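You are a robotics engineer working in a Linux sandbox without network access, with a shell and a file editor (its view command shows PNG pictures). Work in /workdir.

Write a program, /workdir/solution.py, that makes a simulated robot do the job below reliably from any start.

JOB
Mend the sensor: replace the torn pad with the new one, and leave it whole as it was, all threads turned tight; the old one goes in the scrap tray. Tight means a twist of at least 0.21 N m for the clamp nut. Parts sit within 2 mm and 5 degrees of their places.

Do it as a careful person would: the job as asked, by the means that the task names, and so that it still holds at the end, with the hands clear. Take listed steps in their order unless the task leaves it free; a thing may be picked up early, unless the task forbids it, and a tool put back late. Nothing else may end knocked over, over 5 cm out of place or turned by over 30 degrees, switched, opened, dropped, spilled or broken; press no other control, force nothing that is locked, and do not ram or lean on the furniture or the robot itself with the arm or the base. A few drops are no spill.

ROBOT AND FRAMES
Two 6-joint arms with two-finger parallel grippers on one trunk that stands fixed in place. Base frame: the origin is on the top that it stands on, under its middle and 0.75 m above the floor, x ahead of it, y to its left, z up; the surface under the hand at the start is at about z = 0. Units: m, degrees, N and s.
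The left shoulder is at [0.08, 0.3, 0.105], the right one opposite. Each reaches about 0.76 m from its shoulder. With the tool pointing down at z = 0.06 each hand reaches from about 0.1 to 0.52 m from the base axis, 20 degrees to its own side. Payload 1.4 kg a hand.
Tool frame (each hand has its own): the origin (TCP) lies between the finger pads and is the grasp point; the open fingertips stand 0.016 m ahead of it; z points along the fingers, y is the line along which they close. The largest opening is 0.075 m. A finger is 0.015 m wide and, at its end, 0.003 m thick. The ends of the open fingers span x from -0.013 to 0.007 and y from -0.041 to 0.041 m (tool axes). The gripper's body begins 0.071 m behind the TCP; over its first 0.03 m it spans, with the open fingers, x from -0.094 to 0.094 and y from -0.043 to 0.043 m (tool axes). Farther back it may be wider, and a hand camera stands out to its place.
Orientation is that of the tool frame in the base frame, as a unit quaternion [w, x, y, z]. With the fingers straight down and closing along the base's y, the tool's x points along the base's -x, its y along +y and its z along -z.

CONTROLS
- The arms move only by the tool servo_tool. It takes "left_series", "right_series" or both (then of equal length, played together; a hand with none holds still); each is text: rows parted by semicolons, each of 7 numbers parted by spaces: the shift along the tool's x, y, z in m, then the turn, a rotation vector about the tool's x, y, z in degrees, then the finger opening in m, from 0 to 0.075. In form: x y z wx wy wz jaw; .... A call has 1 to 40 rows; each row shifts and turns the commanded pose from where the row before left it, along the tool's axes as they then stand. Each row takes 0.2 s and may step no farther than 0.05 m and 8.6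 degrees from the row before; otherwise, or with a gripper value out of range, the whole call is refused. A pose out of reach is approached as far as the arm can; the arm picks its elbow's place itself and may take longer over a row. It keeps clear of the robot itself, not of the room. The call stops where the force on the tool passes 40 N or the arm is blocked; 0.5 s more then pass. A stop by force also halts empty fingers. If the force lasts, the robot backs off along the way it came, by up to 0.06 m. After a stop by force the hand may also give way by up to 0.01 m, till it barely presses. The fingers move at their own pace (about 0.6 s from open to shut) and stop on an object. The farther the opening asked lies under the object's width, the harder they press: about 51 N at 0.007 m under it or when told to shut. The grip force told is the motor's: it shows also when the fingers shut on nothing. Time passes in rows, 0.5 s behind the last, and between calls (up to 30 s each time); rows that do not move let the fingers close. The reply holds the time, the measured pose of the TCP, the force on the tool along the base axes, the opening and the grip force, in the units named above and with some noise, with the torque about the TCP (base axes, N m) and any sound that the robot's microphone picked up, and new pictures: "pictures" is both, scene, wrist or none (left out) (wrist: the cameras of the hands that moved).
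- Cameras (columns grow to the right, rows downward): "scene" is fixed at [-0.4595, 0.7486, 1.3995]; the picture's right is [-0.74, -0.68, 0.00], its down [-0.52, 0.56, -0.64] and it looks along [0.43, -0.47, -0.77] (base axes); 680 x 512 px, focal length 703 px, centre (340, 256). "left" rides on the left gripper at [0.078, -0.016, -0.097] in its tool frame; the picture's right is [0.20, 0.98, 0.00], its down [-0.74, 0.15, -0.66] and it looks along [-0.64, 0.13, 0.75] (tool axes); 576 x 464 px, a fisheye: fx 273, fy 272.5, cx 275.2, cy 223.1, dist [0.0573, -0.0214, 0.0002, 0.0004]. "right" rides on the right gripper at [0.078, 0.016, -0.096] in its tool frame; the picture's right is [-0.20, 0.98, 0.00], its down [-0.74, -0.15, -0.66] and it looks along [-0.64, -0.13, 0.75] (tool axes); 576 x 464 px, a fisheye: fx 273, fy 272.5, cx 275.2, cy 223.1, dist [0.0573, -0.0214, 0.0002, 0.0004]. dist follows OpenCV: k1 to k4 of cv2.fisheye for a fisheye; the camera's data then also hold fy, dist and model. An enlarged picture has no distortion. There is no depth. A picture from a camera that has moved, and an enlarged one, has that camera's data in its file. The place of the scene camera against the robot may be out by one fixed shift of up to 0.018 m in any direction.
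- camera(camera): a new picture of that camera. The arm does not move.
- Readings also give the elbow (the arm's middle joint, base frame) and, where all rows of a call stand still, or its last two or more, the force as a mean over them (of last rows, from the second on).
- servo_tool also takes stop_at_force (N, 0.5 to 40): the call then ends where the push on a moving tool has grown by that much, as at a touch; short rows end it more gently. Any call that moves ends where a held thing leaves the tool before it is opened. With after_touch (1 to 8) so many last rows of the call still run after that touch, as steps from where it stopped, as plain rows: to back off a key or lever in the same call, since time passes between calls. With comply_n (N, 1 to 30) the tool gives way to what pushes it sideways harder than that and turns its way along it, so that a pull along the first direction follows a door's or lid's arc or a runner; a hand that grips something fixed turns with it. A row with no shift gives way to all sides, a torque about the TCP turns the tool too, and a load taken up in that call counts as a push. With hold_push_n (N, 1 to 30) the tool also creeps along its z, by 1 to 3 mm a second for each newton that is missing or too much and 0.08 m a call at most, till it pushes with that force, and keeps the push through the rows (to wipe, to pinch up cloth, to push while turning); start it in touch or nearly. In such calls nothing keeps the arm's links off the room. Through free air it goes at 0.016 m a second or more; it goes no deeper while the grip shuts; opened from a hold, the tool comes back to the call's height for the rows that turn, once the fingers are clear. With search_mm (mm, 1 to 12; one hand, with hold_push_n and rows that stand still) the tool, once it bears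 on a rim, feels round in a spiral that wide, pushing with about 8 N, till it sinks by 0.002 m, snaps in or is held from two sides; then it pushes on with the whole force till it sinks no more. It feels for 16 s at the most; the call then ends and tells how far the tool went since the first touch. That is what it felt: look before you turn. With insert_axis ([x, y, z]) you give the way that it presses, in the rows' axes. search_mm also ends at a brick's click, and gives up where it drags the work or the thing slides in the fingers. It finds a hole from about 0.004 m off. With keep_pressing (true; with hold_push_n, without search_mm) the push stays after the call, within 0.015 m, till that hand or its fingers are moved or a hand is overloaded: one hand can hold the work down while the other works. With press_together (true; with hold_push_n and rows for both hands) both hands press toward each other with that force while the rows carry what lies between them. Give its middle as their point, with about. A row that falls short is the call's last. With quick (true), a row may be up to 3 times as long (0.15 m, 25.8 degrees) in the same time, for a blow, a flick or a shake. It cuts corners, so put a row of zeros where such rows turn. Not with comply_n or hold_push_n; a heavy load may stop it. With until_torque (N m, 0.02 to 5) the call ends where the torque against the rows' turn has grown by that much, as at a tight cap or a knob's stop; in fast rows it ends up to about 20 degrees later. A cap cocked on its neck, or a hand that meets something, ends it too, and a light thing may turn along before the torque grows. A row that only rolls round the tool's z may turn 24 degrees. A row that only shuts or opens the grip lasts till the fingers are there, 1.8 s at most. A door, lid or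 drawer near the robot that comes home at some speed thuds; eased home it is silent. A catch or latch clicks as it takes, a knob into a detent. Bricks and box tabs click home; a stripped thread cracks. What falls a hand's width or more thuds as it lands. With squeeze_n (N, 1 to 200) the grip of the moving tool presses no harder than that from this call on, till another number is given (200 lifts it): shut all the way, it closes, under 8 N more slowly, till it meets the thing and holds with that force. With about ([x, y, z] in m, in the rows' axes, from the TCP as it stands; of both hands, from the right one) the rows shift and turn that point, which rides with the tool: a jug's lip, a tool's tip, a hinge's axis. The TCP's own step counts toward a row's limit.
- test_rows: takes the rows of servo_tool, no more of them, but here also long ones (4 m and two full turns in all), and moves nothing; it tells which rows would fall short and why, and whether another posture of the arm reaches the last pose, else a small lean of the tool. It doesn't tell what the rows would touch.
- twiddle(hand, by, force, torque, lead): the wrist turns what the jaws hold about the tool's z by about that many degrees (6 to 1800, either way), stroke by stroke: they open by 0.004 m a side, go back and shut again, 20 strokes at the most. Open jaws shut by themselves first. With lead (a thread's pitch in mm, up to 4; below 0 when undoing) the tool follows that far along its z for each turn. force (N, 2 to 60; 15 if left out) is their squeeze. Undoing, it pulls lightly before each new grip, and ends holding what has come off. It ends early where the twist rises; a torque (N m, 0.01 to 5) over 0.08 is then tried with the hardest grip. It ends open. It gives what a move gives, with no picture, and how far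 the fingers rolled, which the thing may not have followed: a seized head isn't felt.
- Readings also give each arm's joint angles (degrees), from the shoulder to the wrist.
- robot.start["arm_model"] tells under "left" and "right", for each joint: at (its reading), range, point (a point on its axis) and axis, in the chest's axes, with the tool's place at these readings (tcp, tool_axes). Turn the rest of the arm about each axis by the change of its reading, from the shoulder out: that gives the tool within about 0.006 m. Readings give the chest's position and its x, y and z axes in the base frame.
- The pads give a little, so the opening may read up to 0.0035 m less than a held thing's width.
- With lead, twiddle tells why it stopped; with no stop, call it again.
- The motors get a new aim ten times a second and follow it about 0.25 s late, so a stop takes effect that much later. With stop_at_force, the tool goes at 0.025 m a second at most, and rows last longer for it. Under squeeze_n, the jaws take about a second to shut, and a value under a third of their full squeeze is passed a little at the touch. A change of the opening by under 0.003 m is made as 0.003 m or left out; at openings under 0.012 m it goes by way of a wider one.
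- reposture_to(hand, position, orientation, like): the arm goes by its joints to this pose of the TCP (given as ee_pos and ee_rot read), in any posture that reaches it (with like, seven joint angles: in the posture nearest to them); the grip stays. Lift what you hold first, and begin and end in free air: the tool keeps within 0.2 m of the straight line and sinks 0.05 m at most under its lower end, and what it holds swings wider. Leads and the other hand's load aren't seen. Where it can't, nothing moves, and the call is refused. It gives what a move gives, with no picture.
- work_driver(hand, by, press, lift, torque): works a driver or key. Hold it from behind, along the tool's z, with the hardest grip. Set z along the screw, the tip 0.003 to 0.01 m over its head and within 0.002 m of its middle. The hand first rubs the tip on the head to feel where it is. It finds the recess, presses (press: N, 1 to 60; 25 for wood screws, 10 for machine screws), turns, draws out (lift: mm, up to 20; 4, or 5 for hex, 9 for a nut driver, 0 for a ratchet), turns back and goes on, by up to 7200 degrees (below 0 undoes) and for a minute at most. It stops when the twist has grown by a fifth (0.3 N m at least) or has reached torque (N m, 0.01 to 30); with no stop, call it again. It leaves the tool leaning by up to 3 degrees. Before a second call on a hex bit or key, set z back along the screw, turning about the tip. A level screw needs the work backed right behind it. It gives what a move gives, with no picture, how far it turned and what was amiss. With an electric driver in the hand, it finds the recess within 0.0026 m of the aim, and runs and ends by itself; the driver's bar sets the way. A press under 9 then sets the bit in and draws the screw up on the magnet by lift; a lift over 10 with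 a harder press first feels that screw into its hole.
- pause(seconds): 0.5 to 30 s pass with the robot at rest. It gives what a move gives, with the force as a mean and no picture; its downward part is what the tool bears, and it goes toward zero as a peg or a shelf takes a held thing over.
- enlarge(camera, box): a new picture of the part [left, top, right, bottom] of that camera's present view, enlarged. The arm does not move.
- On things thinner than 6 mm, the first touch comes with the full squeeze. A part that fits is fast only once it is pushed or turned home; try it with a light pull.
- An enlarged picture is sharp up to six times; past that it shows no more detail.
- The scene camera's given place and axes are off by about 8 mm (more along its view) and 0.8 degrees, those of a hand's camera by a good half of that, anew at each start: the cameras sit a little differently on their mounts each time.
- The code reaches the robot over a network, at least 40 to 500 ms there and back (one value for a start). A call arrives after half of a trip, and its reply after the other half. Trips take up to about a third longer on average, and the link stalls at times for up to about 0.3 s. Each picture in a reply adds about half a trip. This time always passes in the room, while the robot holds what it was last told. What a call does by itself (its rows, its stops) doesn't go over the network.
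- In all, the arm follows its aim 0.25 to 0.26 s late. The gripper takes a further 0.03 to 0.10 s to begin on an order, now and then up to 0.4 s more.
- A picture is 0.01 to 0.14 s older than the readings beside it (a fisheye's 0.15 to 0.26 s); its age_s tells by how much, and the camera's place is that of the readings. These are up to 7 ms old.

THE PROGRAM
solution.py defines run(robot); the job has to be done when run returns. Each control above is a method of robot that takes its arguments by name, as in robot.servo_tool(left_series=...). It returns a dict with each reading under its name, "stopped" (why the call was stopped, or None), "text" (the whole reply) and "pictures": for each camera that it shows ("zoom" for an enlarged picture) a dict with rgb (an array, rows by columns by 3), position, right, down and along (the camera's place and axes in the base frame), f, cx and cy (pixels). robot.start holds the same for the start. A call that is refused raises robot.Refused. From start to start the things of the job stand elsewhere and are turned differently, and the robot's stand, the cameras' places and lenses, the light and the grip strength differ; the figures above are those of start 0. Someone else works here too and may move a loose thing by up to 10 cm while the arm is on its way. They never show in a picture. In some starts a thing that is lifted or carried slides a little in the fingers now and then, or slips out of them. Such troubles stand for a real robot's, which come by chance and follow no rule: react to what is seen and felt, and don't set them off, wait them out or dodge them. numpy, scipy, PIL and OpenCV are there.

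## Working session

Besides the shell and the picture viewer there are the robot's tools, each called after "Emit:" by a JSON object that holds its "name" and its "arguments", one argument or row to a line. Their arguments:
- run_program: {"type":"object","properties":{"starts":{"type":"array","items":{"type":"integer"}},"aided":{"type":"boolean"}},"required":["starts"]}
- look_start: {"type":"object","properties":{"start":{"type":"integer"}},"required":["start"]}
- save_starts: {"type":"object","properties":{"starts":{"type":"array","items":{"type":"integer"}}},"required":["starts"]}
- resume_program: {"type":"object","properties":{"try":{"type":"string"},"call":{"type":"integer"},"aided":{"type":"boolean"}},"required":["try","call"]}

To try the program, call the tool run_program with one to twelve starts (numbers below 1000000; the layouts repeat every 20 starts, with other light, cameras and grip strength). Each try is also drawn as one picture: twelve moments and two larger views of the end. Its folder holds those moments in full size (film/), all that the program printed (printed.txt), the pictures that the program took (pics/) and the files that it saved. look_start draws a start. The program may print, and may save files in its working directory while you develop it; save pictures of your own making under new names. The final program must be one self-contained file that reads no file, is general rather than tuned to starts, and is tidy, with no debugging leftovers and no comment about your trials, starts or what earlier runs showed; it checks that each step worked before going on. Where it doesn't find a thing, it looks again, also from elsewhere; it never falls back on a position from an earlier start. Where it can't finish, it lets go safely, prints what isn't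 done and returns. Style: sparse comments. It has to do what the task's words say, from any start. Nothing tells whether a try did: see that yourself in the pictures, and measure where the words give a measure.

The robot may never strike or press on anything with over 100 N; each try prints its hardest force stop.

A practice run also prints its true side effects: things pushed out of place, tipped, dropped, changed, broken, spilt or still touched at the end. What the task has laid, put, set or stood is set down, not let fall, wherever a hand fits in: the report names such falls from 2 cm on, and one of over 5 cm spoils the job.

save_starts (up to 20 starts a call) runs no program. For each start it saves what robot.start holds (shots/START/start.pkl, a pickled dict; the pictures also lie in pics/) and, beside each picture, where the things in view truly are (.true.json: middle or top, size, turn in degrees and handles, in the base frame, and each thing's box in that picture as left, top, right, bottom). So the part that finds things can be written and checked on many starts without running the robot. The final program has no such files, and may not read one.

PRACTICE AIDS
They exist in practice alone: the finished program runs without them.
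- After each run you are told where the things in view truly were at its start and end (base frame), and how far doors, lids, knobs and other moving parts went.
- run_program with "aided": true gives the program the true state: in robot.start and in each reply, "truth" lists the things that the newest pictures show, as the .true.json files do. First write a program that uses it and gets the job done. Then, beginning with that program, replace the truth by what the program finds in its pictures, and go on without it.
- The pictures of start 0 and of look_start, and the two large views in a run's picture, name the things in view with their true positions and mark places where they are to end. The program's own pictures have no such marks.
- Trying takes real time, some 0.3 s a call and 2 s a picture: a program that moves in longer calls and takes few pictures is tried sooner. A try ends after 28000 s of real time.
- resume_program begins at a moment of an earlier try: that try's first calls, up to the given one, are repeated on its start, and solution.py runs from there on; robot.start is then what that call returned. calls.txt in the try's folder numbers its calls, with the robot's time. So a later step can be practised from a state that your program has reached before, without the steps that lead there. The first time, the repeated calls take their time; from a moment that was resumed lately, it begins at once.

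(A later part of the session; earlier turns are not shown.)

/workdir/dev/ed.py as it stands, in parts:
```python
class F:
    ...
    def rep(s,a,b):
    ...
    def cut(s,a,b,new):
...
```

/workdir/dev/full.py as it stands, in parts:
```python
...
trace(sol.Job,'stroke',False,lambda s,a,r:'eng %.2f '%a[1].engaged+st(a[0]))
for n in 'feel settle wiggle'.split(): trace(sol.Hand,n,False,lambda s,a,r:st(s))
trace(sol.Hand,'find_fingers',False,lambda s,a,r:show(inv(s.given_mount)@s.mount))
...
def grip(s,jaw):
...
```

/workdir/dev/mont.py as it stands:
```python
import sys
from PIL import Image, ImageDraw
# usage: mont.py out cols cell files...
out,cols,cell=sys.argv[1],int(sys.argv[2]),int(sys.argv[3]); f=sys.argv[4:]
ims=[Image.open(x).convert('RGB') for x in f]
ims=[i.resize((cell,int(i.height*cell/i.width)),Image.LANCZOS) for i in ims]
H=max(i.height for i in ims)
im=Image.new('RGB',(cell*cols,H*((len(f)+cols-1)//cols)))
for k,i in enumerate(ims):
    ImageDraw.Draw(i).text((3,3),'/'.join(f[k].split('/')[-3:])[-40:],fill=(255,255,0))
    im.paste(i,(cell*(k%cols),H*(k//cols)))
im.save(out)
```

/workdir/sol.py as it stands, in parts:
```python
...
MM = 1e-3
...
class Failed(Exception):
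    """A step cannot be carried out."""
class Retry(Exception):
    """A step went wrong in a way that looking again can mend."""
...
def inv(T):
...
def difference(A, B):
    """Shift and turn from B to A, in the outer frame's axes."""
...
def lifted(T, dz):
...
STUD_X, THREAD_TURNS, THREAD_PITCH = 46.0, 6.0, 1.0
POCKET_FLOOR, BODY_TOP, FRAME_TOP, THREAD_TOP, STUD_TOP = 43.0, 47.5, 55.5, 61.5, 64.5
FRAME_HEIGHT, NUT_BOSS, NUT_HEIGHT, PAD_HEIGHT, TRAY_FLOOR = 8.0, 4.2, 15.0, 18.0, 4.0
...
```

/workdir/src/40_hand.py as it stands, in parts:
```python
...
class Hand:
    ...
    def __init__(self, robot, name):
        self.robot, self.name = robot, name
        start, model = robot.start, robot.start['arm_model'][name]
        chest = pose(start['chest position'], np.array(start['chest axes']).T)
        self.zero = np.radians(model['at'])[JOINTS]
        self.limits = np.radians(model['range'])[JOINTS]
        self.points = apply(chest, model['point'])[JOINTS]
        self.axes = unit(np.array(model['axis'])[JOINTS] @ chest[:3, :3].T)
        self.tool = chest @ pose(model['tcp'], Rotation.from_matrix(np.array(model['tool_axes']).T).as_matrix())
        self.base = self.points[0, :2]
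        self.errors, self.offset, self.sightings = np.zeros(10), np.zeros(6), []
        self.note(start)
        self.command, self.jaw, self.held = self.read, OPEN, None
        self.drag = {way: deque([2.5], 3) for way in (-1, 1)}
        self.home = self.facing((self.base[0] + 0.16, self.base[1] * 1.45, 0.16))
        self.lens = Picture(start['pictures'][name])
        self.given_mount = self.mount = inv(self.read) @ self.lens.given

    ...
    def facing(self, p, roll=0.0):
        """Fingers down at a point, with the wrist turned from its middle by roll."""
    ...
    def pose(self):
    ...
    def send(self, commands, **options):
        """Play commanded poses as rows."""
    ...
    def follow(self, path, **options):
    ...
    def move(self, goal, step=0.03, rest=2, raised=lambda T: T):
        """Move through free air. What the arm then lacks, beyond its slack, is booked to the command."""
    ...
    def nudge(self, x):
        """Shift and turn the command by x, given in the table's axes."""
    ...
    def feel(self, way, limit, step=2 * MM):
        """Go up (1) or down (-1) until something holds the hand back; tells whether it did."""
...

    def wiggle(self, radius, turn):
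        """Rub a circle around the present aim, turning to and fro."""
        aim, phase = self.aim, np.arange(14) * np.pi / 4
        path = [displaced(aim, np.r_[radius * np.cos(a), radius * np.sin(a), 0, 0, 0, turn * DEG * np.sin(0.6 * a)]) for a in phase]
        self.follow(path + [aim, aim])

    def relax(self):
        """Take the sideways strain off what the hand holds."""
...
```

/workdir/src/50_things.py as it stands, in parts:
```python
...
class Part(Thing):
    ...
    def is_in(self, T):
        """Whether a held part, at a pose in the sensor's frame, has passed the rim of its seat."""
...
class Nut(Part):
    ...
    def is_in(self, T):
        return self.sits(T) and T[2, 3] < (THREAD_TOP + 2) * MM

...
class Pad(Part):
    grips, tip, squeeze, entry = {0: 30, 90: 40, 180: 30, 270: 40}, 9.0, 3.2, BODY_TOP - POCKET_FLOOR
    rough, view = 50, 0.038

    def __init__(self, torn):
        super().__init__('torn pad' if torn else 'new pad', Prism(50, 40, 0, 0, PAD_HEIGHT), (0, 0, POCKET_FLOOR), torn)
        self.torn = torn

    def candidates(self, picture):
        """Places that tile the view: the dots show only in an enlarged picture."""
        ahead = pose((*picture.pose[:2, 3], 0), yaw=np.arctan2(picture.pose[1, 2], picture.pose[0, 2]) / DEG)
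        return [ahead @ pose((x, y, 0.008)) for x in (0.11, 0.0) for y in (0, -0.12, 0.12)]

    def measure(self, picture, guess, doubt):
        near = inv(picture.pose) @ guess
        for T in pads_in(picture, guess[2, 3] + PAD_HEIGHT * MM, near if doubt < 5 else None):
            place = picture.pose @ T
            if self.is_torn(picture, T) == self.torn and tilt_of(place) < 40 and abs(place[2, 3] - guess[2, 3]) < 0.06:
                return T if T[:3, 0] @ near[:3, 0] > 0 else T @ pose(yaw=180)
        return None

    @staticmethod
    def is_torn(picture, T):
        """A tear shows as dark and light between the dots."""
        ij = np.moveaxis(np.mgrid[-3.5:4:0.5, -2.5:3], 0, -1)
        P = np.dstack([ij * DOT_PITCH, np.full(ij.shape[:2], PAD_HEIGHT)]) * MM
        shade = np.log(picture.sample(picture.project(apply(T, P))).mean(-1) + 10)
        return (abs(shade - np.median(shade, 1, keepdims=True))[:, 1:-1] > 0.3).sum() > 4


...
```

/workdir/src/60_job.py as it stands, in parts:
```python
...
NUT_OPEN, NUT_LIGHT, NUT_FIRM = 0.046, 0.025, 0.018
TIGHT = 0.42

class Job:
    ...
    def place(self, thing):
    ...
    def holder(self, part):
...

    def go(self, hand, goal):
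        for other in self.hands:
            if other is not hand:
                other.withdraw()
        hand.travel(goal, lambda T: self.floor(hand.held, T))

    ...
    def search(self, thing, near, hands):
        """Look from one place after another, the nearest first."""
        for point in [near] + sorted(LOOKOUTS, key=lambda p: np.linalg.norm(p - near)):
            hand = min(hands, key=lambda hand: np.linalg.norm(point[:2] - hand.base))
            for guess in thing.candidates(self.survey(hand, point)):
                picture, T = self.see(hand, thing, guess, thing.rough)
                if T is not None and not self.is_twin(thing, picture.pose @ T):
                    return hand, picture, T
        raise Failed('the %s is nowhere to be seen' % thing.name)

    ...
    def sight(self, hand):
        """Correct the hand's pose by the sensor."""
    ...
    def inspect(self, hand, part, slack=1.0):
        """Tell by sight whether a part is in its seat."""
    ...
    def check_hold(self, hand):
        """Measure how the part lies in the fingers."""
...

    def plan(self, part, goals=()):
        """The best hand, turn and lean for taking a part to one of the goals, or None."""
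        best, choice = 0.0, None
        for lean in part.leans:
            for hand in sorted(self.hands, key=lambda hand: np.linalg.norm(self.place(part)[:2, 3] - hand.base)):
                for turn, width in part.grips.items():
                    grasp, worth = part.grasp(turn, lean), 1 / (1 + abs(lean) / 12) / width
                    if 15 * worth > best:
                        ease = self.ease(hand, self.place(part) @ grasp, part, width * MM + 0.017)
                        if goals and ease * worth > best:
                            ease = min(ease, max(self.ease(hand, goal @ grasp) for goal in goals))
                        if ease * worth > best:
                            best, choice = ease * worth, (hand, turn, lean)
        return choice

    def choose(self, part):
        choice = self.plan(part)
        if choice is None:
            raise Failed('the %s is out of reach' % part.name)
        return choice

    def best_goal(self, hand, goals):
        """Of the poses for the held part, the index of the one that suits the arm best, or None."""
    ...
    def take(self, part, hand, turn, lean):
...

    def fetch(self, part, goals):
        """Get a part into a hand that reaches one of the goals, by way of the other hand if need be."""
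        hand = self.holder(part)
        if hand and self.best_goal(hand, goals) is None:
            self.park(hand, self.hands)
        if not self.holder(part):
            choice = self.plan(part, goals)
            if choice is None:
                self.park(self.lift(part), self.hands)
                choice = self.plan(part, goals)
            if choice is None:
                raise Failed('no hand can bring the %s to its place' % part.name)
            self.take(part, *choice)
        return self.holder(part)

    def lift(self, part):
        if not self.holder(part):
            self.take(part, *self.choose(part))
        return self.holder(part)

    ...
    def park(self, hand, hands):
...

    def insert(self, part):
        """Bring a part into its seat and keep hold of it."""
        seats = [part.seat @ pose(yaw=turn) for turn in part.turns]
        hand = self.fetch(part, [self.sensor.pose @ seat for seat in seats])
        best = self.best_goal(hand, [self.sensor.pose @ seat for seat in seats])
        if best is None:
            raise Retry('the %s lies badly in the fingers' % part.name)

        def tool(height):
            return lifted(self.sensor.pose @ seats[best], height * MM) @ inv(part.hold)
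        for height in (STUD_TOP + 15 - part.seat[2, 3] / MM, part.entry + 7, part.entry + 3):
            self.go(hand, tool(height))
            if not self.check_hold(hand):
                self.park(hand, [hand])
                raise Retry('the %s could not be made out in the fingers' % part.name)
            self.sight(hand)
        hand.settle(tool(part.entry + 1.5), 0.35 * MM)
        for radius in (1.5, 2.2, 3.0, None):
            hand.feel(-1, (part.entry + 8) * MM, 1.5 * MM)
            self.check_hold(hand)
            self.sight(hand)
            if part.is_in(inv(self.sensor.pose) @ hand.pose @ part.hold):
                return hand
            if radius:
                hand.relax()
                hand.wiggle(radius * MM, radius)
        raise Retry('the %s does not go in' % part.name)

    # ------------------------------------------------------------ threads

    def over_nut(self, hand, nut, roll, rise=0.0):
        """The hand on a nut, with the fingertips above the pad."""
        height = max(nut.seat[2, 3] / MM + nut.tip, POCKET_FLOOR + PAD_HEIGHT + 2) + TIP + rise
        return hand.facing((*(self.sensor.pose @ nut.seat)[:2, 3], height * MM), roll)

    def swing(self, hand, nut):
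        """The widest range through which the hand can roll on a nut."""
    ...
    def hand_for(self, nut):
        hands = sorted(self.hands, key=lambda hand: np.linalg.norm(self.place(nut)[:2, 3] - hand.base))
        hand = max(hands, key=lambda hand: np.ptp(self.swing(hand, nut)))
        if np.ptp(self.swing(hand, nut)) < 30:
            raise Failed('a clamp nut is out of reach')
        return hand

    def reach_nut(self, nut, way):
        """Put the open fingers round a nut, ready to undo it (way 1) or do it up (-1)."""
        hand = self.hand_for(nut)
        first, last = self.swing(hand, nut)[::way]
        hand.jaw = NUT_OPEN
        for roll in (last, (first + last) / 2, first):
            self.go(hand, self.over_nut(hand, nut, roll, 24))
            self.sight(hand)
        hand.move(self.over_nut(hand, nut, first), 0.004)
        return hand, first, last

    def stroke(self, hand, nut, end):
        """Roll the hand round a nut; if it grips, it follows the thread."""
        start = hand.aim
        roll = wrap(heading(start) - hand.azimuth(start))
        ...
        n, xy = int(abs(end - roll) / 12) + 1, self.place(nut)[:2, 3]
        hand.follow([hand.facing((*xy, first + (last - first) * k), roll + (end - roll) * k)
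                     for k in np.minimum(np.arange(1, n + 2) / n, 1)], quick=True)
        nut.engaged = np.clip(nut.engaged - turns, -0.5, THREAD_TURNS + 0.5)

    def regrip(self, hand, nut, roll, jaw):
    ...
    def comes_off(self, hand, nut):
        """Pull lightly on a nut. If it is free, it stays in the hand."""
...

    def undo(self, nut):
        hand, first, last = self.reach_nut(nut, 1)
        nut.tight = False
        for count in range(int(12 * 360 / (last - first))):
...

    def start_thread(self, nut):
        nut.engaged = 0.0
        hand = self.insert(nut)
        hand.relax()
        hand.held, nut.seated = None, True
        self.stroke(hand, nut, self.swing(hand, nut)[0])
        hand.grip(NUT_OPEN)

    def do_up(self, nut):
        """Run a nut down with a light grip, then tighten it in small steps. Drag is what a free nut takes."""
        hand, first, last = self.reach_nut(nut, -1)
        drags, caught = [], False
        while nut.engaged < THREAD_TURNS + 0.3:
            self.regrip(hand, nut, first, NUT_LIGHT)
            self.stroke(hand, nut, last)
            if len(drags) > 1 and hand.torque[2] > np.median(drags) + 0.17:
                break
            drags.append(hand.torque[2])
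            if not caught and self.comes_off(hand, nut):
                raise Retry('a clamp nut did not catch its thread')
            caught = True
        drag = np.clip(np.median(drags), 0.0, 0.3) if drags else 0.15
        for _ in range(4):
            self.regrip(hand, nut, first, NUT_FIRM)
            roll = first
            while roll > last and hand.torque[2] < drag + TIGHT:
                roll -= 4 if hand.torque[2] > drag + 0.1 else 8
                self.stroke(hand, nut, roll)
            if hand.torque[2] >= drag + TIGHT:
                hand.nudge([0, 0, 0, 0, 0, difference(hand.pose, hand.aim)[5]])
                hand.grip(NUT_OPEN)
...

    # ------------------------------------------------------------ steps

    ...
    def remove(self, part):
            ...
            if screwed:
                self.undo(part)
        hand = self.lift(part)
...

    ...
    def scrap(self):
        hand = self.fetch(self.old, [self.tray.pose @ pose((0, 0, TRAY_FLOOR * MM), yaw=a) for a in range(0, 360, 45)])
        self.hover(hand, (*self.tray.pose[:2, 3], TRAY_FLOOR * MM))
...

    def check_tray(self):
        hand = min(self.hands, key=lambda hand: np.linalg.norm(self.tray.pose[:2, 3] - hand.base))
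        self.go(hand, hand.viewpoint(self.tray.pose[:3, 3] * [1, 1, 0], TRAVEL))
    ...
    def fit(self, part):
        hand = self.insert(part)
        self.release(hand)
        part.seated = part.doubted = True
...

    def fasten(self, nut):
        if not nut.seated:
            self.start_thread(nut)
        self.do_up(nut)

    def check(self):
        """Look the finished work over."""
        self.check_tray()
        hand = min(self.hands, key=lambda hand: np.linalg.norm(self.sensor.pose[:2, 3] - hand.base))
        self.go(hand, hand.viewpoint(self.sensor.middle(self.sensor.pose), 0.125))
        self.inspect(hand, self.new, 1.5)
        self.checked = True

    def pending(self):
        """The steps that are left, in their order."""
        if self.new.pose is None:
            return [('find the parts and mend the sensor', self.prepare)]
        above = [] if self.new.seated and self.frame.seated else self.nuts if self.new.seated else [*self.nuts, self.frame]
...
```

```bash
cd /workdir; cat > /tmp/e3.py <<'E'
from ed import F
with F('40_hand.py') as f:
    f.rep('''    def wiggle(self''','''    def seek(self):
        """Press down and feel round in a spiral for a hole."""
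        self.send([self.command] * 2, hold_push_n=5, search_mm=5, insert_axis=(-self.pose[2, :3]).tolist())
        self.command = self.read

    def wiggle(self''')
    f.rep("        self.drag = {way: deque([2.5], 3) for way in (-1, 1)}\n","        self.drag = {way: deque([2.5], 3) for way in (-1, 1)}\n        self.roll_drag = deque([0.1], 9)\n")
with F('50_things.py') as f:
    f.rep("T[2, 3] < (THREAD_TOP + 2) * MM","T[2, 3] < (THREAD_TOP + 1.4) * MM")
with F('60_job.py') as f:
    f.rep("TIGHT = 0.42","FREE_TURNS, TIGHT = 5.7, 0.42")
    f.rep("def plan(self, part, goals=()):","def plan(self, part, hands, goals=()):")
    f.rep("for hand in sorted(self.hands, key=lambda hand: np.linalg.norm(self.place(part)[:2, 3] - hand.base)):","for hand in self.nearest(hands, self.place(part)):")
    f.rep("        choice = self.plan(part)\n","        choice = self.plan(part, self.hands)\n")
    f.rep("    def go(self, hand, goal):","    @staticmethod\n    def nearest(hands, T):\n        return sorted(hands, key=lambda hand: np.linalg.norm(T[:2, 3] - hand.base))\n\n    def go(self, hand, goal):")
    f.rep("hand = min(hands, key=lambda hand: np.linalg.norm(point[:2] - hand.base))","hand = self.nearest(hands, pose(point))[0]")
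    f.rep("hand = min(self.hands, key=lambda hand: np.linalg.norm(self.tray.pose[:2, 3] - hand.base))","hand = self.nearest(self.hands, self.tray.pose)[0]")
    f.rep("hand = min(self.hands, key=lambda hand: np.linalg.norm(self.sensor.pose[:2, 3] - hand.base))","hand = self.nearest(self.hands, self.sensor.pose)[0]")
    f.rep('''        hands = sorted(self.hands, key=lambda hand: np.linalg.norm(self.place(nut)[:2, 3] - hand.base))
        hand = max(hands, key''','''        hand = max(self.nearest(self.hands, self.sensor.pose @ nut.seat), key''')
    f.cut("    def fetch(self","    def lift(",'''    def fetch(self, part, hands, goals):
        """Get a part into one of the hands that reaches one of the goals, by way of the other hand if need be."""
        hand = self.holder(part)
        if hand and (hand not in hands or self.best_goal(hand, goals) is None):
            self.park(hand, self.hands)
        if not self.holder(part):
            choice = self.plan(part, hands, goals)
            if choice is None:
                self.park(self.lift(part), self.hands)
                choice = self.plan(part, hands, goals)
            if choice is None:
                raise Failed('no hand can bring the %s to its place' % part.name)
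            self.take(part, *choice)
        return self.holder(part)

''')
    f.rep("def insert(self, part):","def insert(self, part, hands):")
    f.rep("hand = self.fetch(part, [self.sensor.pose @ seat for seat in seats])","hand = self.fetch(part, hands, [self.sensor.pose @ seat for seat in seats])")
    f.rep("hand = self.fetch(self.old, [self.tray.pose @ pose((0, 0, TRAY_FLOOR * MM), yaw=a) for a in range(0, 360, 45)])","goals = [self.tray.pose @ pose((0, 0, TRAY_FLOOR * MM), yaw=yaw) for yaw in range(0, 360, 45)]\n        hand = self.fetch(self.old, self.hands, goals)")
    f.rep("hand = self.insert(part)\n","hand = self.insert(part, self.hands)\n")
    f.cut("        for radius in (1.5, 2.2, 3.0, None):","    # ------------------------------------------------------------ threads",'''        for again in (False, True):
            if again:
                hand.seek()
                hand.relax()
            hand.feel(-1, (part.entry + 8) * MM, 1.5 * MM)
            self.check_hold(hand)
            self.sight(hand)
            if part.is_in(inv(self.sensor.pose) @ hand.pose @ part.hold):
                return hand
        raise Retry('the %s does not go in' % part.name)

''')
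    f.rep("                hand.seek()\n                hand.relax()\n","                hand.seek()\n")
    f.rep('''        hand.follow([hand.facing((*xy, first + (last - first) * k), roll + (end - roll) * k)
                     for k in np.minimum(np.arange(1, n + 2) / n, 1)], quick=True)
        nut.engaged = np.clip(nut.engaged - turns, -0.5, THREAD_TURNS + 0.5)
''','''        nut.engaged = np.clip(nut.engaged - turns, 0.0, THREAD_TURNS)
        hand.follow([hand.facing((*xy, first + (last - first) * k), roll + (end - roll) * k)
                     for k in np.minimum(np.arange(1, n + 2) / n, 1)], quick=True)
''')
    f.cut("    def start_thread(self","    # ------------------------------------------------------------ steps",'''    def start_thread(self, nut):
        """Set a nut on its stud, turn it back and then forward, and try whether it has caught."""
        nut.engaged = 0.0
        hand = self.insert(nut, [self.hand_for(nut)])
        hand.held, nut.seated = None, True
        for roll in self.swing(hand, nut)[::-1]:
            self.stroke(hand, nut, roll)
        if self.comes_off(hand, nut):
            raise Retry('a clamp nut did not catch its thread')

    def do_up(self, nut, hand, first, last):
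        """Run a nut down with a light grip, then tighten it in small steps with a firm one."""
        while nut.engaged < FREE_TURNS - 0.05:
            self.regrip(hand, nut, first, NUT_LIGHT)
            self.stroke(hand, nut, max(last, first - (FREE_TURNS - nut.engaged) * 360))
            if hand.torque[2] > np.median(hand.roll_drag) + 0.2 and len(hand.roll_drag) > 3:
                break
            hand.roll_drag.append(hand.torque[2])
        for _ in range(int(720 / (first - last)) + 1):
            self.regrip(hand, nut, first, NUT_FIRM)
            roll, twisting = first, 0.0
            while roll > last and twisting < TIGHT:
                roll -= 4 if twisting > 0.1 else 10
                self.stroke(hand, nut, roll)
                twisting = hand.torque[2] - np.median(hand.roll_drag)
            if twisting >= TIGHT:
                return
        raise Failed('a clamp nut does not get tight')

''')
    f.cut("    def fasten(self","    def check(self",'''    def fasten(self, nut):
        if nut.seated:
            hand, first, last = self.reach_nut(nut, -1)
        else:
            self.start_thread(nut)
            hand = self.hand_for(nut)
            last, first = self.swing(hand, nut)
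        self.do_up(nut, hand, first, last)
        hand.nudge([0, 0, 0, 0, 0, difference(hand.pose, hand.aim)[5]])
        hand.grip(NUT_OPEN)
        hand.move(lifted(hand.aim, 0.024), 0.005)
        nut.engaged = THREAD_TURNS
        if not self.inspect(hand, nut):
            raise Failed('a clamp nut jammed before it was down')
        nut.tight = True

''')
with F('60_job.py') as f:
    f.cut("    def start_thread(self","        \"\"\"Set a nut","    def start_thread(self, nut, hand):\n")
    f.rep("        hand = self.insert(nut, [self.hand_for(nut)])\n","        self.insert(nut, [hand])\n")
    f.rep("    def do_up(self, nut, hand, first, last):","    def do_up(self, nut, hand):")
    f.rep("        while nut.engaged < FREE_TURNS - 0.05:","        last, first = self.swing(hand, nut)\n        while nut.engaged < FREE_TURNS - 0.05:")
    f.cut("    def fasten(self","        hand.nudge([0, 0, 0, 0, 0, diff",'''    def fasten(self, nut):
        hand = self.hand_for(nut)
        if nut.seated:
            self.reach_nut(nut, hand, -1)
        else:
            self.start_thread(nut, hand)
        self.do_up(nut, hand)
''')
    f.rep("    def reach_nut(self, nut, way):","    def reach_nut(self, nut, hand, way):")
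    f.rep("        hand = self.hand_for(nut)\n        first, last = self.swing(hand, nut)[::way]\n","        first, last = self.swing(hand, nut)[::way]\n")
    f.rep("        hand.move(self.over_nut(hand, nut, first), 0.004)\n        return hand, first, last\n","        hand.move(self.over_nut(hand, nut, first), 0.004)\n")
    f.rep("    def undo(self, nut):\n        hand, first, last = self.reach_nut(nut, 1)\n","    def undo(self, nut, hand):\n        first, last = self.swing(hand, nut)\n        self.reach_nut(nut, hand, 1)\n")
    f.rep("self.undo(part)","self.undo(part, hand)")
E
PYTHONPATH=dev python3 /tmp/e3.py && dev/build.sh && python3 -c "import sol"; sed -i "s/for n in 'feel settle wiggle'/for n in 'feel settle wiggle seek'/" dev/full.py; dev/stub.sh full
cat > dev/sum.sh <<'E'
#!/bin/bash
for r in "$@"; do echo "== $r"; /workdir/dev/lg.sh $r | grep -v -E '^ ?[0-9]+ [0-9.]+ (stroke|grip|settle|see |feel|hand_for|plan|release|set_down|find_|wake|inspect|park|undo|comes_off|insert|start_thread|do_up|take|remove|scrap|leave|find scrap|find new pad \[0.33)' | sed 's/ -> at.*//; s/clamp //g; s/^ *\([0-9]*\) [0-9.]* /\1 /' | cut -c1-150| awk '{printf "%s; ", $0} END {print ""}'; done
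E
chmod +x dev/sum.sh; ls runs/014_start1/ | grep -v '^s0' ; ls runs/014_start1/film; python3 dev/mont.py dev/z.png 3 440 runs/014_start1/s0753.jpg runs/014_start4/s0550.jpg runs/014_start8/s0614.jpg 2>&1 | tail -1; dev/lg.sh 014_start1 748 760 | head;  dev/lg.sh 014_start4 545 556 | head -8
```

```text
calls.txt
film
film.png
log.pkl
out.txt
pics
printed.txt
solution.py
00_0s.png
01_40s.png
02_88s.png
03_130s.png
04_194s.png
05_304s.png
06_426s.png
07_651s.png
08_762s.png
09_893s.png
10_1102s.png
11_1231s.png
 748 1143.7 find clamp nut+ [0.26 0.09]
 752 1149.6 see l clamp nut+ 12 q 0.25 n 26 NONE
 753 1149.6 see l clamp nut+ 12 q 0.40 n 39 NONE
 754 1149.6 see l clamp nut+ 12 q 0.27 n 26 NONE
 755 1149.6 see l clamp nut+ 12 q 0.19 n 17 NONE
 758 1152.9 see l clamp nut+ 12 q 0.34 n 30 NONE
 759 1152.9 see l clamp nut+ 12 q 0.24 n 25 NONE
 760 1152.9 see l clamp nut+ 12 q 0.21 n 16 NONE
 545 865.0 find clamp nut- [0.22 0.12]
 549 871.2 see l clamp nut- 12 q 0.99 n 97 innov [1. -3.6 -4.7 0.2 -0.1 -0. ] [201.3 24.9 -4.7 y-0.0 t0.2]
 550 871.2 see l clamp nut- 12 q 0.33 n 31 NONE
 551 871.2 see l clamp nut- 12 q 0.36 n 35 NONE
 552 871.2 see l clamp nut- 12 q 0.19 n 12 NONE
 555 874.9 see l clamp nut- 12 q 0.91 n 89 innov [1.5 -4.7 -4.2 0.9 0.3 0. ] [202.7 25.6 -4.2 y0.0 t0.9]
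 556 874.9 see l clamp nut- 12 q 0.26 n 25 NONE
```

```bash
cd /workdir; python3 dev/mont.py dev/z.png 3 440 runs/014_start1/s0753.jpg runs/014_start4/s0545.jpg runs/014_start4/s0550.jpg runs/014_start10/s0499.jpg runs/014_start8/s0590.jpg runs/014_start8/s0606.jpg 2>&1 | tail -1; ls runs/014_start4/s054* runs/014_start8/s060* runs/014_start10/s049*
```

```text
FileNotFoundError: [Errno 2] No such file or directory: 'runs/014_start4/s0545.jpg'
runs/014_start10/s0491.jpg
runs/014_start10/s0499.jpg
runs/014_start4/s0540.jpg
runs/014_start4/s0542.jpg
runs/014_start4/s0549.jpg
runs/014_start8/s0603.jpg
runs/014_start8/s0605.jpg
```

Emit:
{"name": "run_program", "arguments": {
  "starts": [21,24,28,6,11,12],
  "aided": true
}}

```text
start 21: the program ran to its end; ended at 1626 s after 844 calls; force stops 0; side effects: none; picture: runs/017_start21/film.png
truly, at the start (base frame, m): touch sensor middle [0.265, 0.044, 0.032], turned -73.0 degrees; pad middle [0.337, 0.244, 0.017], turned 40.0 degrees; clamp frame middle [0.265, 0.044, 0.052], turned -73.0 degrees; clamp nut middle [0.252, 0.087, 0.063], turned -73.0 degrees; clamp nut middle [0.279, 0.0, 0.063], turned -73.0 degrees; torn pad middle [0.265, 0.044, 0.052], turned -73.0 degrees; scrap top [0.369, -0.233, 0.004], turned -106.0 degrees; kitting board middle [0.373, 0.248, 0.004], turned -90.0 degrees; scrap tray middle [0.369, -0.233, 0.013], turned -106.0 degrees; small white box middle [0.531, 0.401, 0.034], turned -90.0 degrees; leaflet middle [0.565, 0.089, 0.133], turned -91.0 degrees; violet test lamp middle [0.486, -0.536, 0.042], turned 142.0 degrees; test lamp switch middle [0.467, -0.561, 0.03], turned to 7.0 degrees (shut -7.0, open 7.0); tracker power switch middle [0.495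, -0.7, 0.051], turned to -7.0 degrees (shut -7.0, open 7.0); mailer box lid middle [0.79, -0.097, 0.075], turned to -0.0 degrees (shut 0.0, open 125.0)
truly, at the end (base frame, m): touch sensor middle [0.265, 0.043, 0.032], turned -72.0 degrees; pad middle [0.265, 0.043, 0.052], turned -72.0 degrees; clamp frame middle [0.265, 0.043, 0.051], turned 108.0 degrees; clamp nut middle [0.251, 0.087, 0.063], turned 160.0 degrees; clamp nut middle [0.279, 0.0, 0.063], turned -15.0 degrees; torn pad middle [0.369, -0.236, 0.013], turned -88.0 degrees; scrap top [0.369, -0.233, 0.004], turned -106.0 degrees; grey lead middle [0.126, -0.644, 0.011]; table scale tare button middle [0.244, 0.67, 0.019], slid to -0.0 (shut 0.0, open 0.002); test lamp switch middle [0.467, -0.561, 0.03], turned to 7.0 degrees (shut -7.0, open 7.0); kitting board middle [0.373, 0.248, 0.004], turned -90.0 degrees; scrap tray middle [0.369, -0.233, 0.013], turned -106.0 degrees; violet test lamp middle [0.486, -0.536, 0.042], turned 142.0 degrees; grey plug middle [0.028, -0.62, 0.015], turned -90.0 degrees; grey plug middle [0.028, -0.668, 0.015], turned -90.0 degrees; yellow lead middle [0.125, -0.738, 0.011]
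truly, parts that move: test lamp switch turns from -7 (shut) to 7 (open) degrees: 7 at the start, 7 to 7 on the way, 7 at the end; tracker power switch turns from -7 (shut) to 7 (open) degrees: -7 at the start, -7 to -7 on the way, -7 at the end; mailer box lid turns from 0 (shut) to 125 (open) degrees: -0 at the start, -0 to -0 on the way, -0 at the end; log key slides from 0 (shut) to 5 (open) mm: -0 at the start, -0 to -0 on the way, -0 at the end; table scale tare button slides from 0 (shut) to 2 (open) mm: -0 at the start, -0 to -0 on the way, -0 at the end

start 24: the program ran to its end; ended at 963 s after 637 calls; force stops 0; side effects: none; picture: runs/017_start24/film.png
truly, at the start (base frame, m): touch sensor middle [0.214, 0.164, 0.032], turned -100.0 degrees; pad middle [0.311, 0.461, 0.009], turned -9.0 degrees; clamp frame middle [0.214, 0.164, 0.052], turned -100.0 degrees; clamp nut middle [0.222, 0.21, 0.063], turned -100.0 degrees; clamp nut middle [0.206, 0.119, 0.063], turned -100.0 degrees; torn pad middle [0.214, 0.164, 0.052], turned -100.0 degrees; scrap top [0.322, -0.265, 0.004], turned -83.0 degrees; kitting board middle [0.385, 0.35, 0.004], turned -107.0 degrees; scrap tray middle [0.322, -0.265, 0.013], turned -83.0 degrees; small white box middle [0.531, 0.451, 0.034], turned -90.0 degrees; violet test lamp middle [0.486, -0.486, 0.042], turned 142.0 degrees; test lamp switch middle [0.467, -0.511, 0.03], turned to 7.0 degrees (shut -7.0, open 7.0); leaflet middle [0.539, -0.023, 0.133], turned -95.0 degrees; tracker power switch middle [0.495, -0.65, 0.051], turned to -7.0 degrees (shut -7.0, open 7.0); log key middle [0.495, -0.7, 0.048], slid to -0.0 (shut 0.0, open 0.005)
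truly, at the end (base frame, m): touch sensor middle [0.214, 0.164, 0.032], turned -100.0 degrees; pad middle [0.303, 0.492, 0.009], turned -29.0 degrees; clamp frame middle [0.183, 0.417, 0.004], turned 30.0 degrees; clamp nut middle [0.19, 0.013, 0.008], turned 125.0 degrees; clamp nut middle [0.242, 0.308, 0.008], turned -128.0 degrees; torn pad middle [0.324, -0.272, 0.013], turned -179.0 degrees; scrap top [0.324, -0.268, 0.004], turned -83.0 degrees; grey lead middle [0.126, -0.594, 0.011]; kitting board middle [0.385, 0.35, 0.004], turned -107.0 degrees; scrap tray middle [0.324, -0.268, 0.013], turned -83.0 degrees; grey plug middle [0.028, -0.57, 0.015], turned -90.0 degrees; grey plug middle [0.028, -0.618, 0.015], turned -90.0 degrees; violet test lamp middle [0.486, -0.486, 0.042], turned 142.0 degrees; yellow lead middle [0.125, -0.688, 0.011]; table scale tare button middle [0.244, 0.72, 0.019], slid to -0.0 (shut 0.0, open 0.002); yellow plug middle [0.028, -0.664, 0.015], turned -90.0 degrees
truly, parts that move: test lamp switch turns from -7 (shut) to 7 (open) degrees: 7 at the start, 7 to 7 on the way, 7 at the end; tracker power switch turns from -7 (shut) to 7 (open) degrees: -7 at the start, -7 to -7 on the way, -7 at the end; log key slides from 0 (shut) to 5 (open) mm: -0 at the start, -0 to -0 on the way, -0 at the end; table scale tare button slides from 0 (shut) to 2 (open) mm: -0 at the start, -0 to -0 on the way, -0 at the end; calibration key slides from 0 (shut) to 5 (open) mm: -0 at the start, -0 to -0 on the way, -0 at the end

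start 28: the program ran to its end; ended at 1215 s after 769 calls; force stops 0; side effects: none; picture: runs/017_start28/film.png
truly, at the start (base frame, m): touch sensor middle [0.304, -0.062, 0.032], turned -71.0 degrees; pad middle [0.4, 0.158, 0.016], turned -72.0 degrees; clamp frame middle [0.304, -0.062, 0.052], turned -71.0 degrees; clamp nut middle [0.289, -0.018, 0.063], turned -71.0 degrees; clamp nut middle [0.319, -0.105, 0.063], turned -71.0 degrees; torn pad middle [0.304, -0.062, 0.052], turned -71.0 degrees; scrap top [0.351, -0.289, 0.004], turned -92.0 degrees; scrap tray middle [0.351, -0.289, 0.013], turned -92.0 degrees; kitting board middle [0.331, 0.225, 0.004], turned -84.0 degrees; small white box middle [0.531, 0.351, 0.034], turned -90.0 degrees; leaflet middle [0.546, -0.112, 0.133], turned -95.0 degrees; violet test lamp middle [0.486, -0.586, 0.042], turned 142.0 degrees; test lamp switch middle [0.467, -0.611, 0.03], turned to 7.0 degrees (shut -7.0, open 7.0); table scale middle [0.33, 0.675, 0.009], turned -90.0 degrees; mailer box lid middle [0.79, -0.147, 0.075], turned to -0.0 degrees (shut 0.0, open 125.0)
truly, at the end (base frame, m): touch sensor middle [0.305, -0.061, 0.032], turned -71.0 degrees; pad middle [0.306, -0.062, 0.052], turned -71.0 degrees; clamp frame middle [0.306, -0.062, 0.051], turned -70.0 degrees; clamp nut middle [0.29, -0.018, 0.063], turned 124.0 degrees; clamp nut middle [0.321, -0.105, 0.063], turned -115.0 degrees; torn pad middle [0.352, -0.29, 0.013], turned -90.0 degrees; scrap top [0.351, -0.289, 0.004], turned -92.0 degrees; table scale tare button middle [0.244, 0.62, 0.019], slid to -0.0 (shut 0.0, open 0.002); scrap tray middle [0.351, -0.289, 0.013], turned -92.0 degrees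; kitting board middle [0.332, 0.225, 0.004], turned -84.0 degrees; table scale middle [0.33, 0.675, 0.009], turned -90.0 degrees; grey lead middle [0.126, -0.694, 0.011]; test lamp switch middle [0.467, -0.611, 0.03], turned to 7.0 degrees (shut -7.0, open 7.0); violet test lamp middle [0.486, -0.586, 0.042], turned 142.0 degrees; grey plug middle [0.028, -0.67, 0.015], turned -90.0 degrees; small white box middle [0.531, 0.351, 0.034], turned -90.0 degrees
truly, parts that move: test lamp switch turns from -7 (shut) to 7 (open) degrees: 7 at the start, 7 to 7 on the way, 7 at the end; mailer box lid turns from 0 (shut) to 125 (open) degrees: -0 at the start, -0 to -0 on the way, -0 at the end; tracker power switch turns from -7 (shut) to 7 (open) degrees: -7 at the start, -7 to -7 on the way, -7 at the end; table scale tare button slides from 0 (shut) to 2 (open) mm: -0 at the start, -0 to -0 on the way, -0 at the end

start 6: the program ran to its end; ended at 1293 s after 684 calls; force stops 0; side effects: none; picture: runs/017_start6/film.png
truly, at the start (base frame, m): touch sensor middle [0.319, -0.09, 0.032], turned -130.0 degrees; pad middle [0.415, 0.252, 0.017], turned -113.0 degrees; clamp frame middle [0.319, -0.09, 0.052], turned -130.0 degrees; clamp nut middle [0.349, -0.054, 0.063], turned -130.0 degrees; clamp nut middle [0.29, -0.125, 0.063], turned -130.0 degrees; torn pad middle [0.319, -0.09, 0.052], turned -130.0 degrees; scrap top [0.319, -0.322, 0.004], turned -66.0 degrees; scrap tray middle [0.319, -0.322, 0.013], turned -66.0 degrees; kitting board middle [0.384, 0.197, 0.004], turned -79.0 degrees; small white box middle [0.531, 0.351, 0.034], turned -90.0 degrees; leaflet middle [0.547, -0.122, 0.133], turned -85.0 degrees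; violet test lamp middle [0.486, -0.586, 0.042], turned 142.0 degrees; test lamp switch middle [0.467, -0.611, 0.03], turned to 7.0 degrees (shut -7.0, open 7.0); table scale tare button middle [0.244, 0.62, 0.019], slid to -0.0 (shut 0.0, open 0.002); table scale middle [0.33, 0.675, 0.009], turned -90.0 degrees; mailer box lid middle [0.79, -0.147, 0.075], turned to -0.0 degrees (shut 0.0, open 125.0)
truly, at the end (base frame, m): touch sensor middle [0.319, -0.09, 0.032], turned -130.0 degrees; pad middle [0.32, -0.09, 0.052], turned -130.0 degrees; clamp frame middle [0.228, -0.493, 0.004], turned 120.0 degrees; clamp nut middle [0.169, -0.08, 0.008], turned 173.0 degrees; clamp nut middle [0.225, -0.204, 0.008], turned 143.0 degrees; torn pad middle [0.319, -0.322, 0.013], turned 120.0 degrees; scrap top [0.319, -0.322, 0.004], turned -66.0 degrees; scrap tray middle [0.319, -0.322, 0.013], turned -66.0 degrees; table scale tare button middle [0.244, 0.62, 0.019], slid to -0.0 (shut 0.0, open 0.002); grey lead middle [0.126, -0.694, 0.011]; table scale middle [0.33, 0.675, 0.009], turned -90.0 degrees; grey plug middle [0.028, -0.67, 0.015], turned -90.0 degrees; kitting board middle [0.384, 0.196, 0.004], turned -79.0 degrees; test lamp switch middle [0.467, -0.611, 0.03], turned to 7.0 degrees (shut -7.0, open 7.0); violet test lamp middle [0.486, -0.586, 0.042], turned 142.0 degrees; small white box middle [0.531, 0.351, 0.034], turned -90.0 degrees
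truly, parts that move: test lamp switch turns from -7 (shut) to 7 (open) degrees: 7 at the start, 7 to 7 on the way, 7 at the end; table scale tare button slides from 0 (shut) to 2 (open) mm: -0 at the start, -0 to -0 on the way, -0 at the end; mailer box lid turns from 0 (shut) to 125 (open) degrees: -0 at the start, -0 to -0 on the way, -0 at the end

start 11: the program ran to its end; ended at 1289 s after 736 calls; force stops 0; side effects: none; picture: runs/017_start11/film.png
truly, at the start (base frame, m): touch sensor middle [0.357, 0.054, 0.032], turned -82.0 degrees; pad middle [0.405, 0.238, 0.009], turned 77.0 degrees; clamp frame middle [0.357, 0.054, 0.052], turned -82.0 degrees; clamp nut middle [0.35, 0.1, 0.063], turned -82.0 degrees; clamp nut middle [0.363, 0.009, 0.063], turned -82.0 degrees; torn pad middle [0.357, 0.054, 0.052], turned -82.0 degrees; scrap top [0.323, -0.255, 0.004], turned -128.0 degrees; scrap tray middle [0.323, -0.255, 0.013], turned -128.0 degrees; kitting board middle [0.298, 0.381, 0.004], turned -73.0 degrees; small white box middle [0.531, 0.451, 0.034], turned -90.0 degrees; violet test lamp middle [0.486, -0.486, 0.042], turned 142.0 degrees; test lamp switch middle [0.467, -0.511, 0.03], turned to 7.0 degrees (shut -7.0, open 7.0); leaflet middle [0.563, 0.001, 0.133], turned -93.0 degrees; tracker power switch middle [0.495, -0.65, 0.051], turned to -7.0 degrees (shut -7.0, open 7.0); log key middle [0.495, -0.7, 0.048], slid to -0.0 (shut 0.0, open 0.005)
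truly, at the end (base frame, m): touch sensor middle [0.357, 0.054, 0.032], turned -82.0 degrees; pad middle [0.357, 0.055, 0.052], turned 98.0 degrees; clamp frame middle [0.356, 0.054, 0.051], turned -83.0 degrees; clamp nut middle [0.351, 0.1, 0.063], turned 56.0 degrees; clamp nut middle [0.363, 0.009, 0.063], turned -5.0 degrees; torn pad middle [0.329, -0.257, 0.013], turned 180.0 degrees; scrap top [0.323, -0.255, 0.004], turned -128.0 degrees; kitting board middle [0.298, 0.381, 0.004], turned -73.0 degrees; grey lead middle [0.126, -0.594, 0.011]; scrap tray middle [0.323, -0.255, 0.013], turned -128.0 degrees; test lamp switch middle [0.467, -0.511, 0.03], turned to 7.0 degrees (shut -7.0, open 7.0); grey plug middle [0.028, -0.57, 0.015], turned -90.0 degrees; violet test lamp middle [0.486, -0.486, 0.042], turned 142.0 degrees; grey plug middle [0.028, -0.618, 0.015], turned -90.0 degrees; table scale tare button middle [0.244, 0.72, 0.019], slid to -0.0 (shut 0.0, open 0.002); yellow lead middle [0.125, -0.688, 0.011]
truly, parts that move: test lamp switch turns from -7 (shut) to 7 (open) degrees: 7 at the start, 7 to 7 on the way, 7 at the end; tracker power switch turns from -7 (shut) to 7 (open) degrees: -7 at the start, -7 to -7 on the way, -7 at the end; log key slides from 0 (shut) to 5 (open) mm: -0 at the start, -0 to -0 on the way, -0 at the end; table scale tare button slides from 0 (shut) to 2 (open) mm: -0 at the start, -0 to -0 on the way, -0 at the end; calibration key slides from 0 (shut) to 5 (open) mm: -0 at the start, -0 to -0 on the way, -0 at the end; mailer box lid turns from 0 (shut) to 125 (open) degrees: -0 at the start, -0 to -0 on the way, -0 at the end

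start 12: the program ran to its end; ended at 1639 s after 969 calls; force stops 0; side effects: none; picture: runs/017_start12/film.png
truly, at the start (base frame, m): touch sensor middle [0.164, -0.037, 0.032], turned -60.0 degrees; pad middle [0.272, 0.297, 0.017], turned 62.0 degrees; clamp frame middle [0.164, -0.037, 0.052], turned -60.0 degrees; clamp nut middle [0.141, 0.003, 0.063], turned -60.0 degrees; clamp nut middle [0.187, -0.077, 0.063], turned -60.0 degrees; torn pad middle [0.164, -0.037, 0.052], turned -60.0 degrees; scrap top [0.315, -0.282, 0.004], turned -94.0 degrees; scrap tray middle [0.315, -0.282, 0.013], turned -94.0 degrees; small white box middle [0.481, 0.401, 0.034], turned -90.0 degrees; kitting board middle [0.263, 0.225, 0.004], turned -99.0 degrees; violet test lamp middle [0.436, -0.536, 0.042], turned 142.0 degrees; test lamp switch middle [0.417, -0.561, 0.03], turned to 7.0 degrees (shut -7.0, open 7.0); leaflet middle [0.509, -0.014, 0.133], turned -92.0 degrees; mailer box lid middle [0.74, -0.097, 0.075], turned to -0.0 degrees (shut 0.0, open 125.0); tracker power switch middle [0.445, -0.7, 0.051], turned to -7.0 degrees (shut -7.0, open 7.0); blue marker box middle [0.665, -0.62, 0.034], turned -102.0 degrees
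truly, at the end (base frame, m): touch sensor middle [0.163, -0.038, 0.032], turned -60.0 degrees; pad middle [0.163, -0.038, 0.052], turned -60.0 degrees; clamp frame middle [0.163, -0.038, 0.051], turned -60.0 degrees; clamp nut middle [0.14, 0.002, 0.063], turned 77.0 degrees; clamp nut middle [0.186, -0.077, 0.063], turned -126.0 degrees; torn pad middle [0.316, -0.283, 0.013], turned -119.0 degrees; scrap top [0.315, -0.282, 0.004], turned -94.0 degrees; scrap tray middle [0.315, -0.282, 0.013], turned -94.0 degrees; test lamp switch middle [0.417, -0.561, 0.03], turned to 7.0 degrees (shut -7.0, open 7.0); violet test lamp middle [0.436, -0.536, 0.042], turned 142.0 degrees; kitting board middle [0.263, 0.225, 0.004], turned -99.0 degrees; grey lead middle [0.076, -0.644, 0.011]; small white box middle [0.481, 0.401, 0.034], turned -90.0 degrees; table scale middle [0.28, 0.725, 0.009], turned -90.0 degrees; grey plug middle [-0.022, -0.62, 0.015], turned -90.0 degrees; tracker power switch middle [0.445, -0.7, 0.051], turned to -7.0 degrees (shut -7.0, open 7.0)
truly, parts that move: test lamp switch turns from -7 (shut) to 7 (open) degrees: 7 at the start, 7 to 7 on the way, 7 at the end; mailer box lid turns from 0 (shut) to 125 (open) degrees: -0 at the start, -0 to -0 on the way, -0 at the end; tracker power switch turns from -7 (shut) to 7 (open) degrees: -7 at the start, -7 to -7 on the way, -7 at the end; table scale tare button slides from 0 (shut) to 2 (open) mm: -0 at the start, -0 to -0 on the way, -0 at the end
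```

```bash
cd /workdir; dev/sum.sh 017_start21 017_start24 017_start28 017_start6 017_start11 017_start12
```

```text
== 017_start21
305 fit new pad; 343 fit frame; 378 seek; Looking again: the frame does not go in; 382 fit frame; Looking again: the left arm was stopped: stopped in row 2 (left hand): it sank and bears again, or is held from two sides; the commanded pose is now t; 403 fit frame; 427 seek; Looking again: the frame does not go in; 431 fit frame; Looking again: the left arm was stopped: stopped in row 2 (left hand): it sank and bears again, or is held from two sides; the commanded pose is now t; 452 fit frame; 477 seek; Looking again: the frame does not go in; 482 fit frame; Looking again: the left hand met something; 493 fit frame; 554 seek; 569 fasten nut-; Looking again: the left hand met something; 641 fasten nut-; 710 fasten nut+; 832 check; The sensor is mended.; 844 END; real 1731 s; 
== 017_start24
316 fit new pad; Looking again: the new pad is not where it was; 327 fit new pad; Looking again: the new pad could not be made out in the fingers; 363 fit new pad; Looking again: the new pad could not be made out in the fingers; 396 fit new pad; Looking again: the new pad could not be made out in the fingers; 432 fit new pad; Looking again: the new pad could not be made out in the fingers; 464 fit new pad; Looking again: the new pad could not be made out in the fingers; 498 fit new pad; Looking again: the new pad could not be made out in the fingers; 530 fit new pad; Looking again: the new pad could not be made out in the fingers; 562 fit new pad; Looking again: the new pad could not be made out in the fingers; 595 fit new pad; Looking again: the new pad could not be made out in the fingers; Gave up: a step went wrong again and again. Not done: fit the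 new pad, fit the frame, tighten the nut, tighten the nut, check the work.; 637 END; real 925 s; 
== 017_start28
Looking again: the right hand met something; 337 fit new pad; 381 fit frame; Looking again: the right arm was stopped: stopped in row 2 (right hand): it sank and bears again, or is held from two sides; the commanded pose is now; 415 fit frame; Looking again: the right arm was stopped: stopped in row 2 (right hand): it sank and bears again, or is held from two sides; the commanded pose is now; 441 fit frame; 478 fasten nut-; 610 fasten nut+; Looking again: the right hand met something; 657 fasten nut+; 759 check; The sensor is mended.; 769 END; real 1243 s; 
== 017_start6
313 fit new pad; 353 seek; Looking again: the new pad does not go in; 357 fit new pad; 378 seek; Looking again: the new pad does not go in; 381 fit new pad; 409 fit frame; Looking again: the right arm was stopped: stopped in row 2 (right hand): it sank and bears again, or is held from two sides; the commanded pose is now; 444 fit frame; Looking again: the right arm was stopped: stopped in row 2 (right hand): it sank and bears again, or is held from two sides; the commanded pose is now; 467 fit frame; Looking again: the right arm was stopped: stopped in row 2 (right hand): it sank and bears again, or is held from two sides; the commanded pose is now; 490 fit frame; 514 seek; Looking again: the frame does not go in; 517 fit frame; Looking again: the right arm was stopped: stopped in row 2 (right hand): it sank and bears again, or is held from two sides; the commanded pose is now; 534 fit frame; 558 seek; Looking again: the frame does not go in; 562 fit frame; 583 seek; Looking again: the frame does not go in; 587 fit frame; Looking again: the right arm was stopped: stopped in row 2 (right hand):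 it sank and bears again, or is held from two sides; the commanded pose is now; 610 fit frame; Looking again: the right arm was stopped: stopped in row 2 (right hand): it sank and bears again, or is held from two sides; the commanded pose is now; 634 fit frame; 659 seek; Looking again: the frame does not go in; Gave up: a step went wrong again and again. Not done: fit the frame, tighten the nut, tighten the nut, check the work.; 684 END; real 1326 s; 
== 017_start11
308 fit new pad; 352 fit frame; Looking again: the frame slipped out of the fingers; 367 find frame [0.13 0.49]; 371 fit frame; 419 fasten nut-; 453 seek; Looking again: the nut does not go in; 456 fasten nut-; 480 seek; Looking again: the left arm was stopped: stopped in row 12 (left hand): the held thing left the tool; the commanded pose is now the measured one; 484 fasten nut-; 593 fasten nut+; 724 check; The sensor is mended.; 736 END; real 1338 s; 
== 017_start12
412 fit new pad; 445 seek; 453 fit frame; Looking again: the right arm was stopped: stopped in row 2 (right hand): it sank and bears again, or is held from two sides; the commanded pose is now; 486 fit frame; 511 seek; Looking again: the frame does not go in; 515 fit frame; Looking again: the right arm was stopped: stopped in row 2 (right hand): it sank and bears again, or is held from two sides; the commanded pose is now; 539 fit frame; 574 fasten nut-; 605 seek; Looking again: the right hand met something; 616 fasten nut-; 731 fasten nut+; 958 check; The sensor is mended.; 969 END; real 1706 s; 
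```

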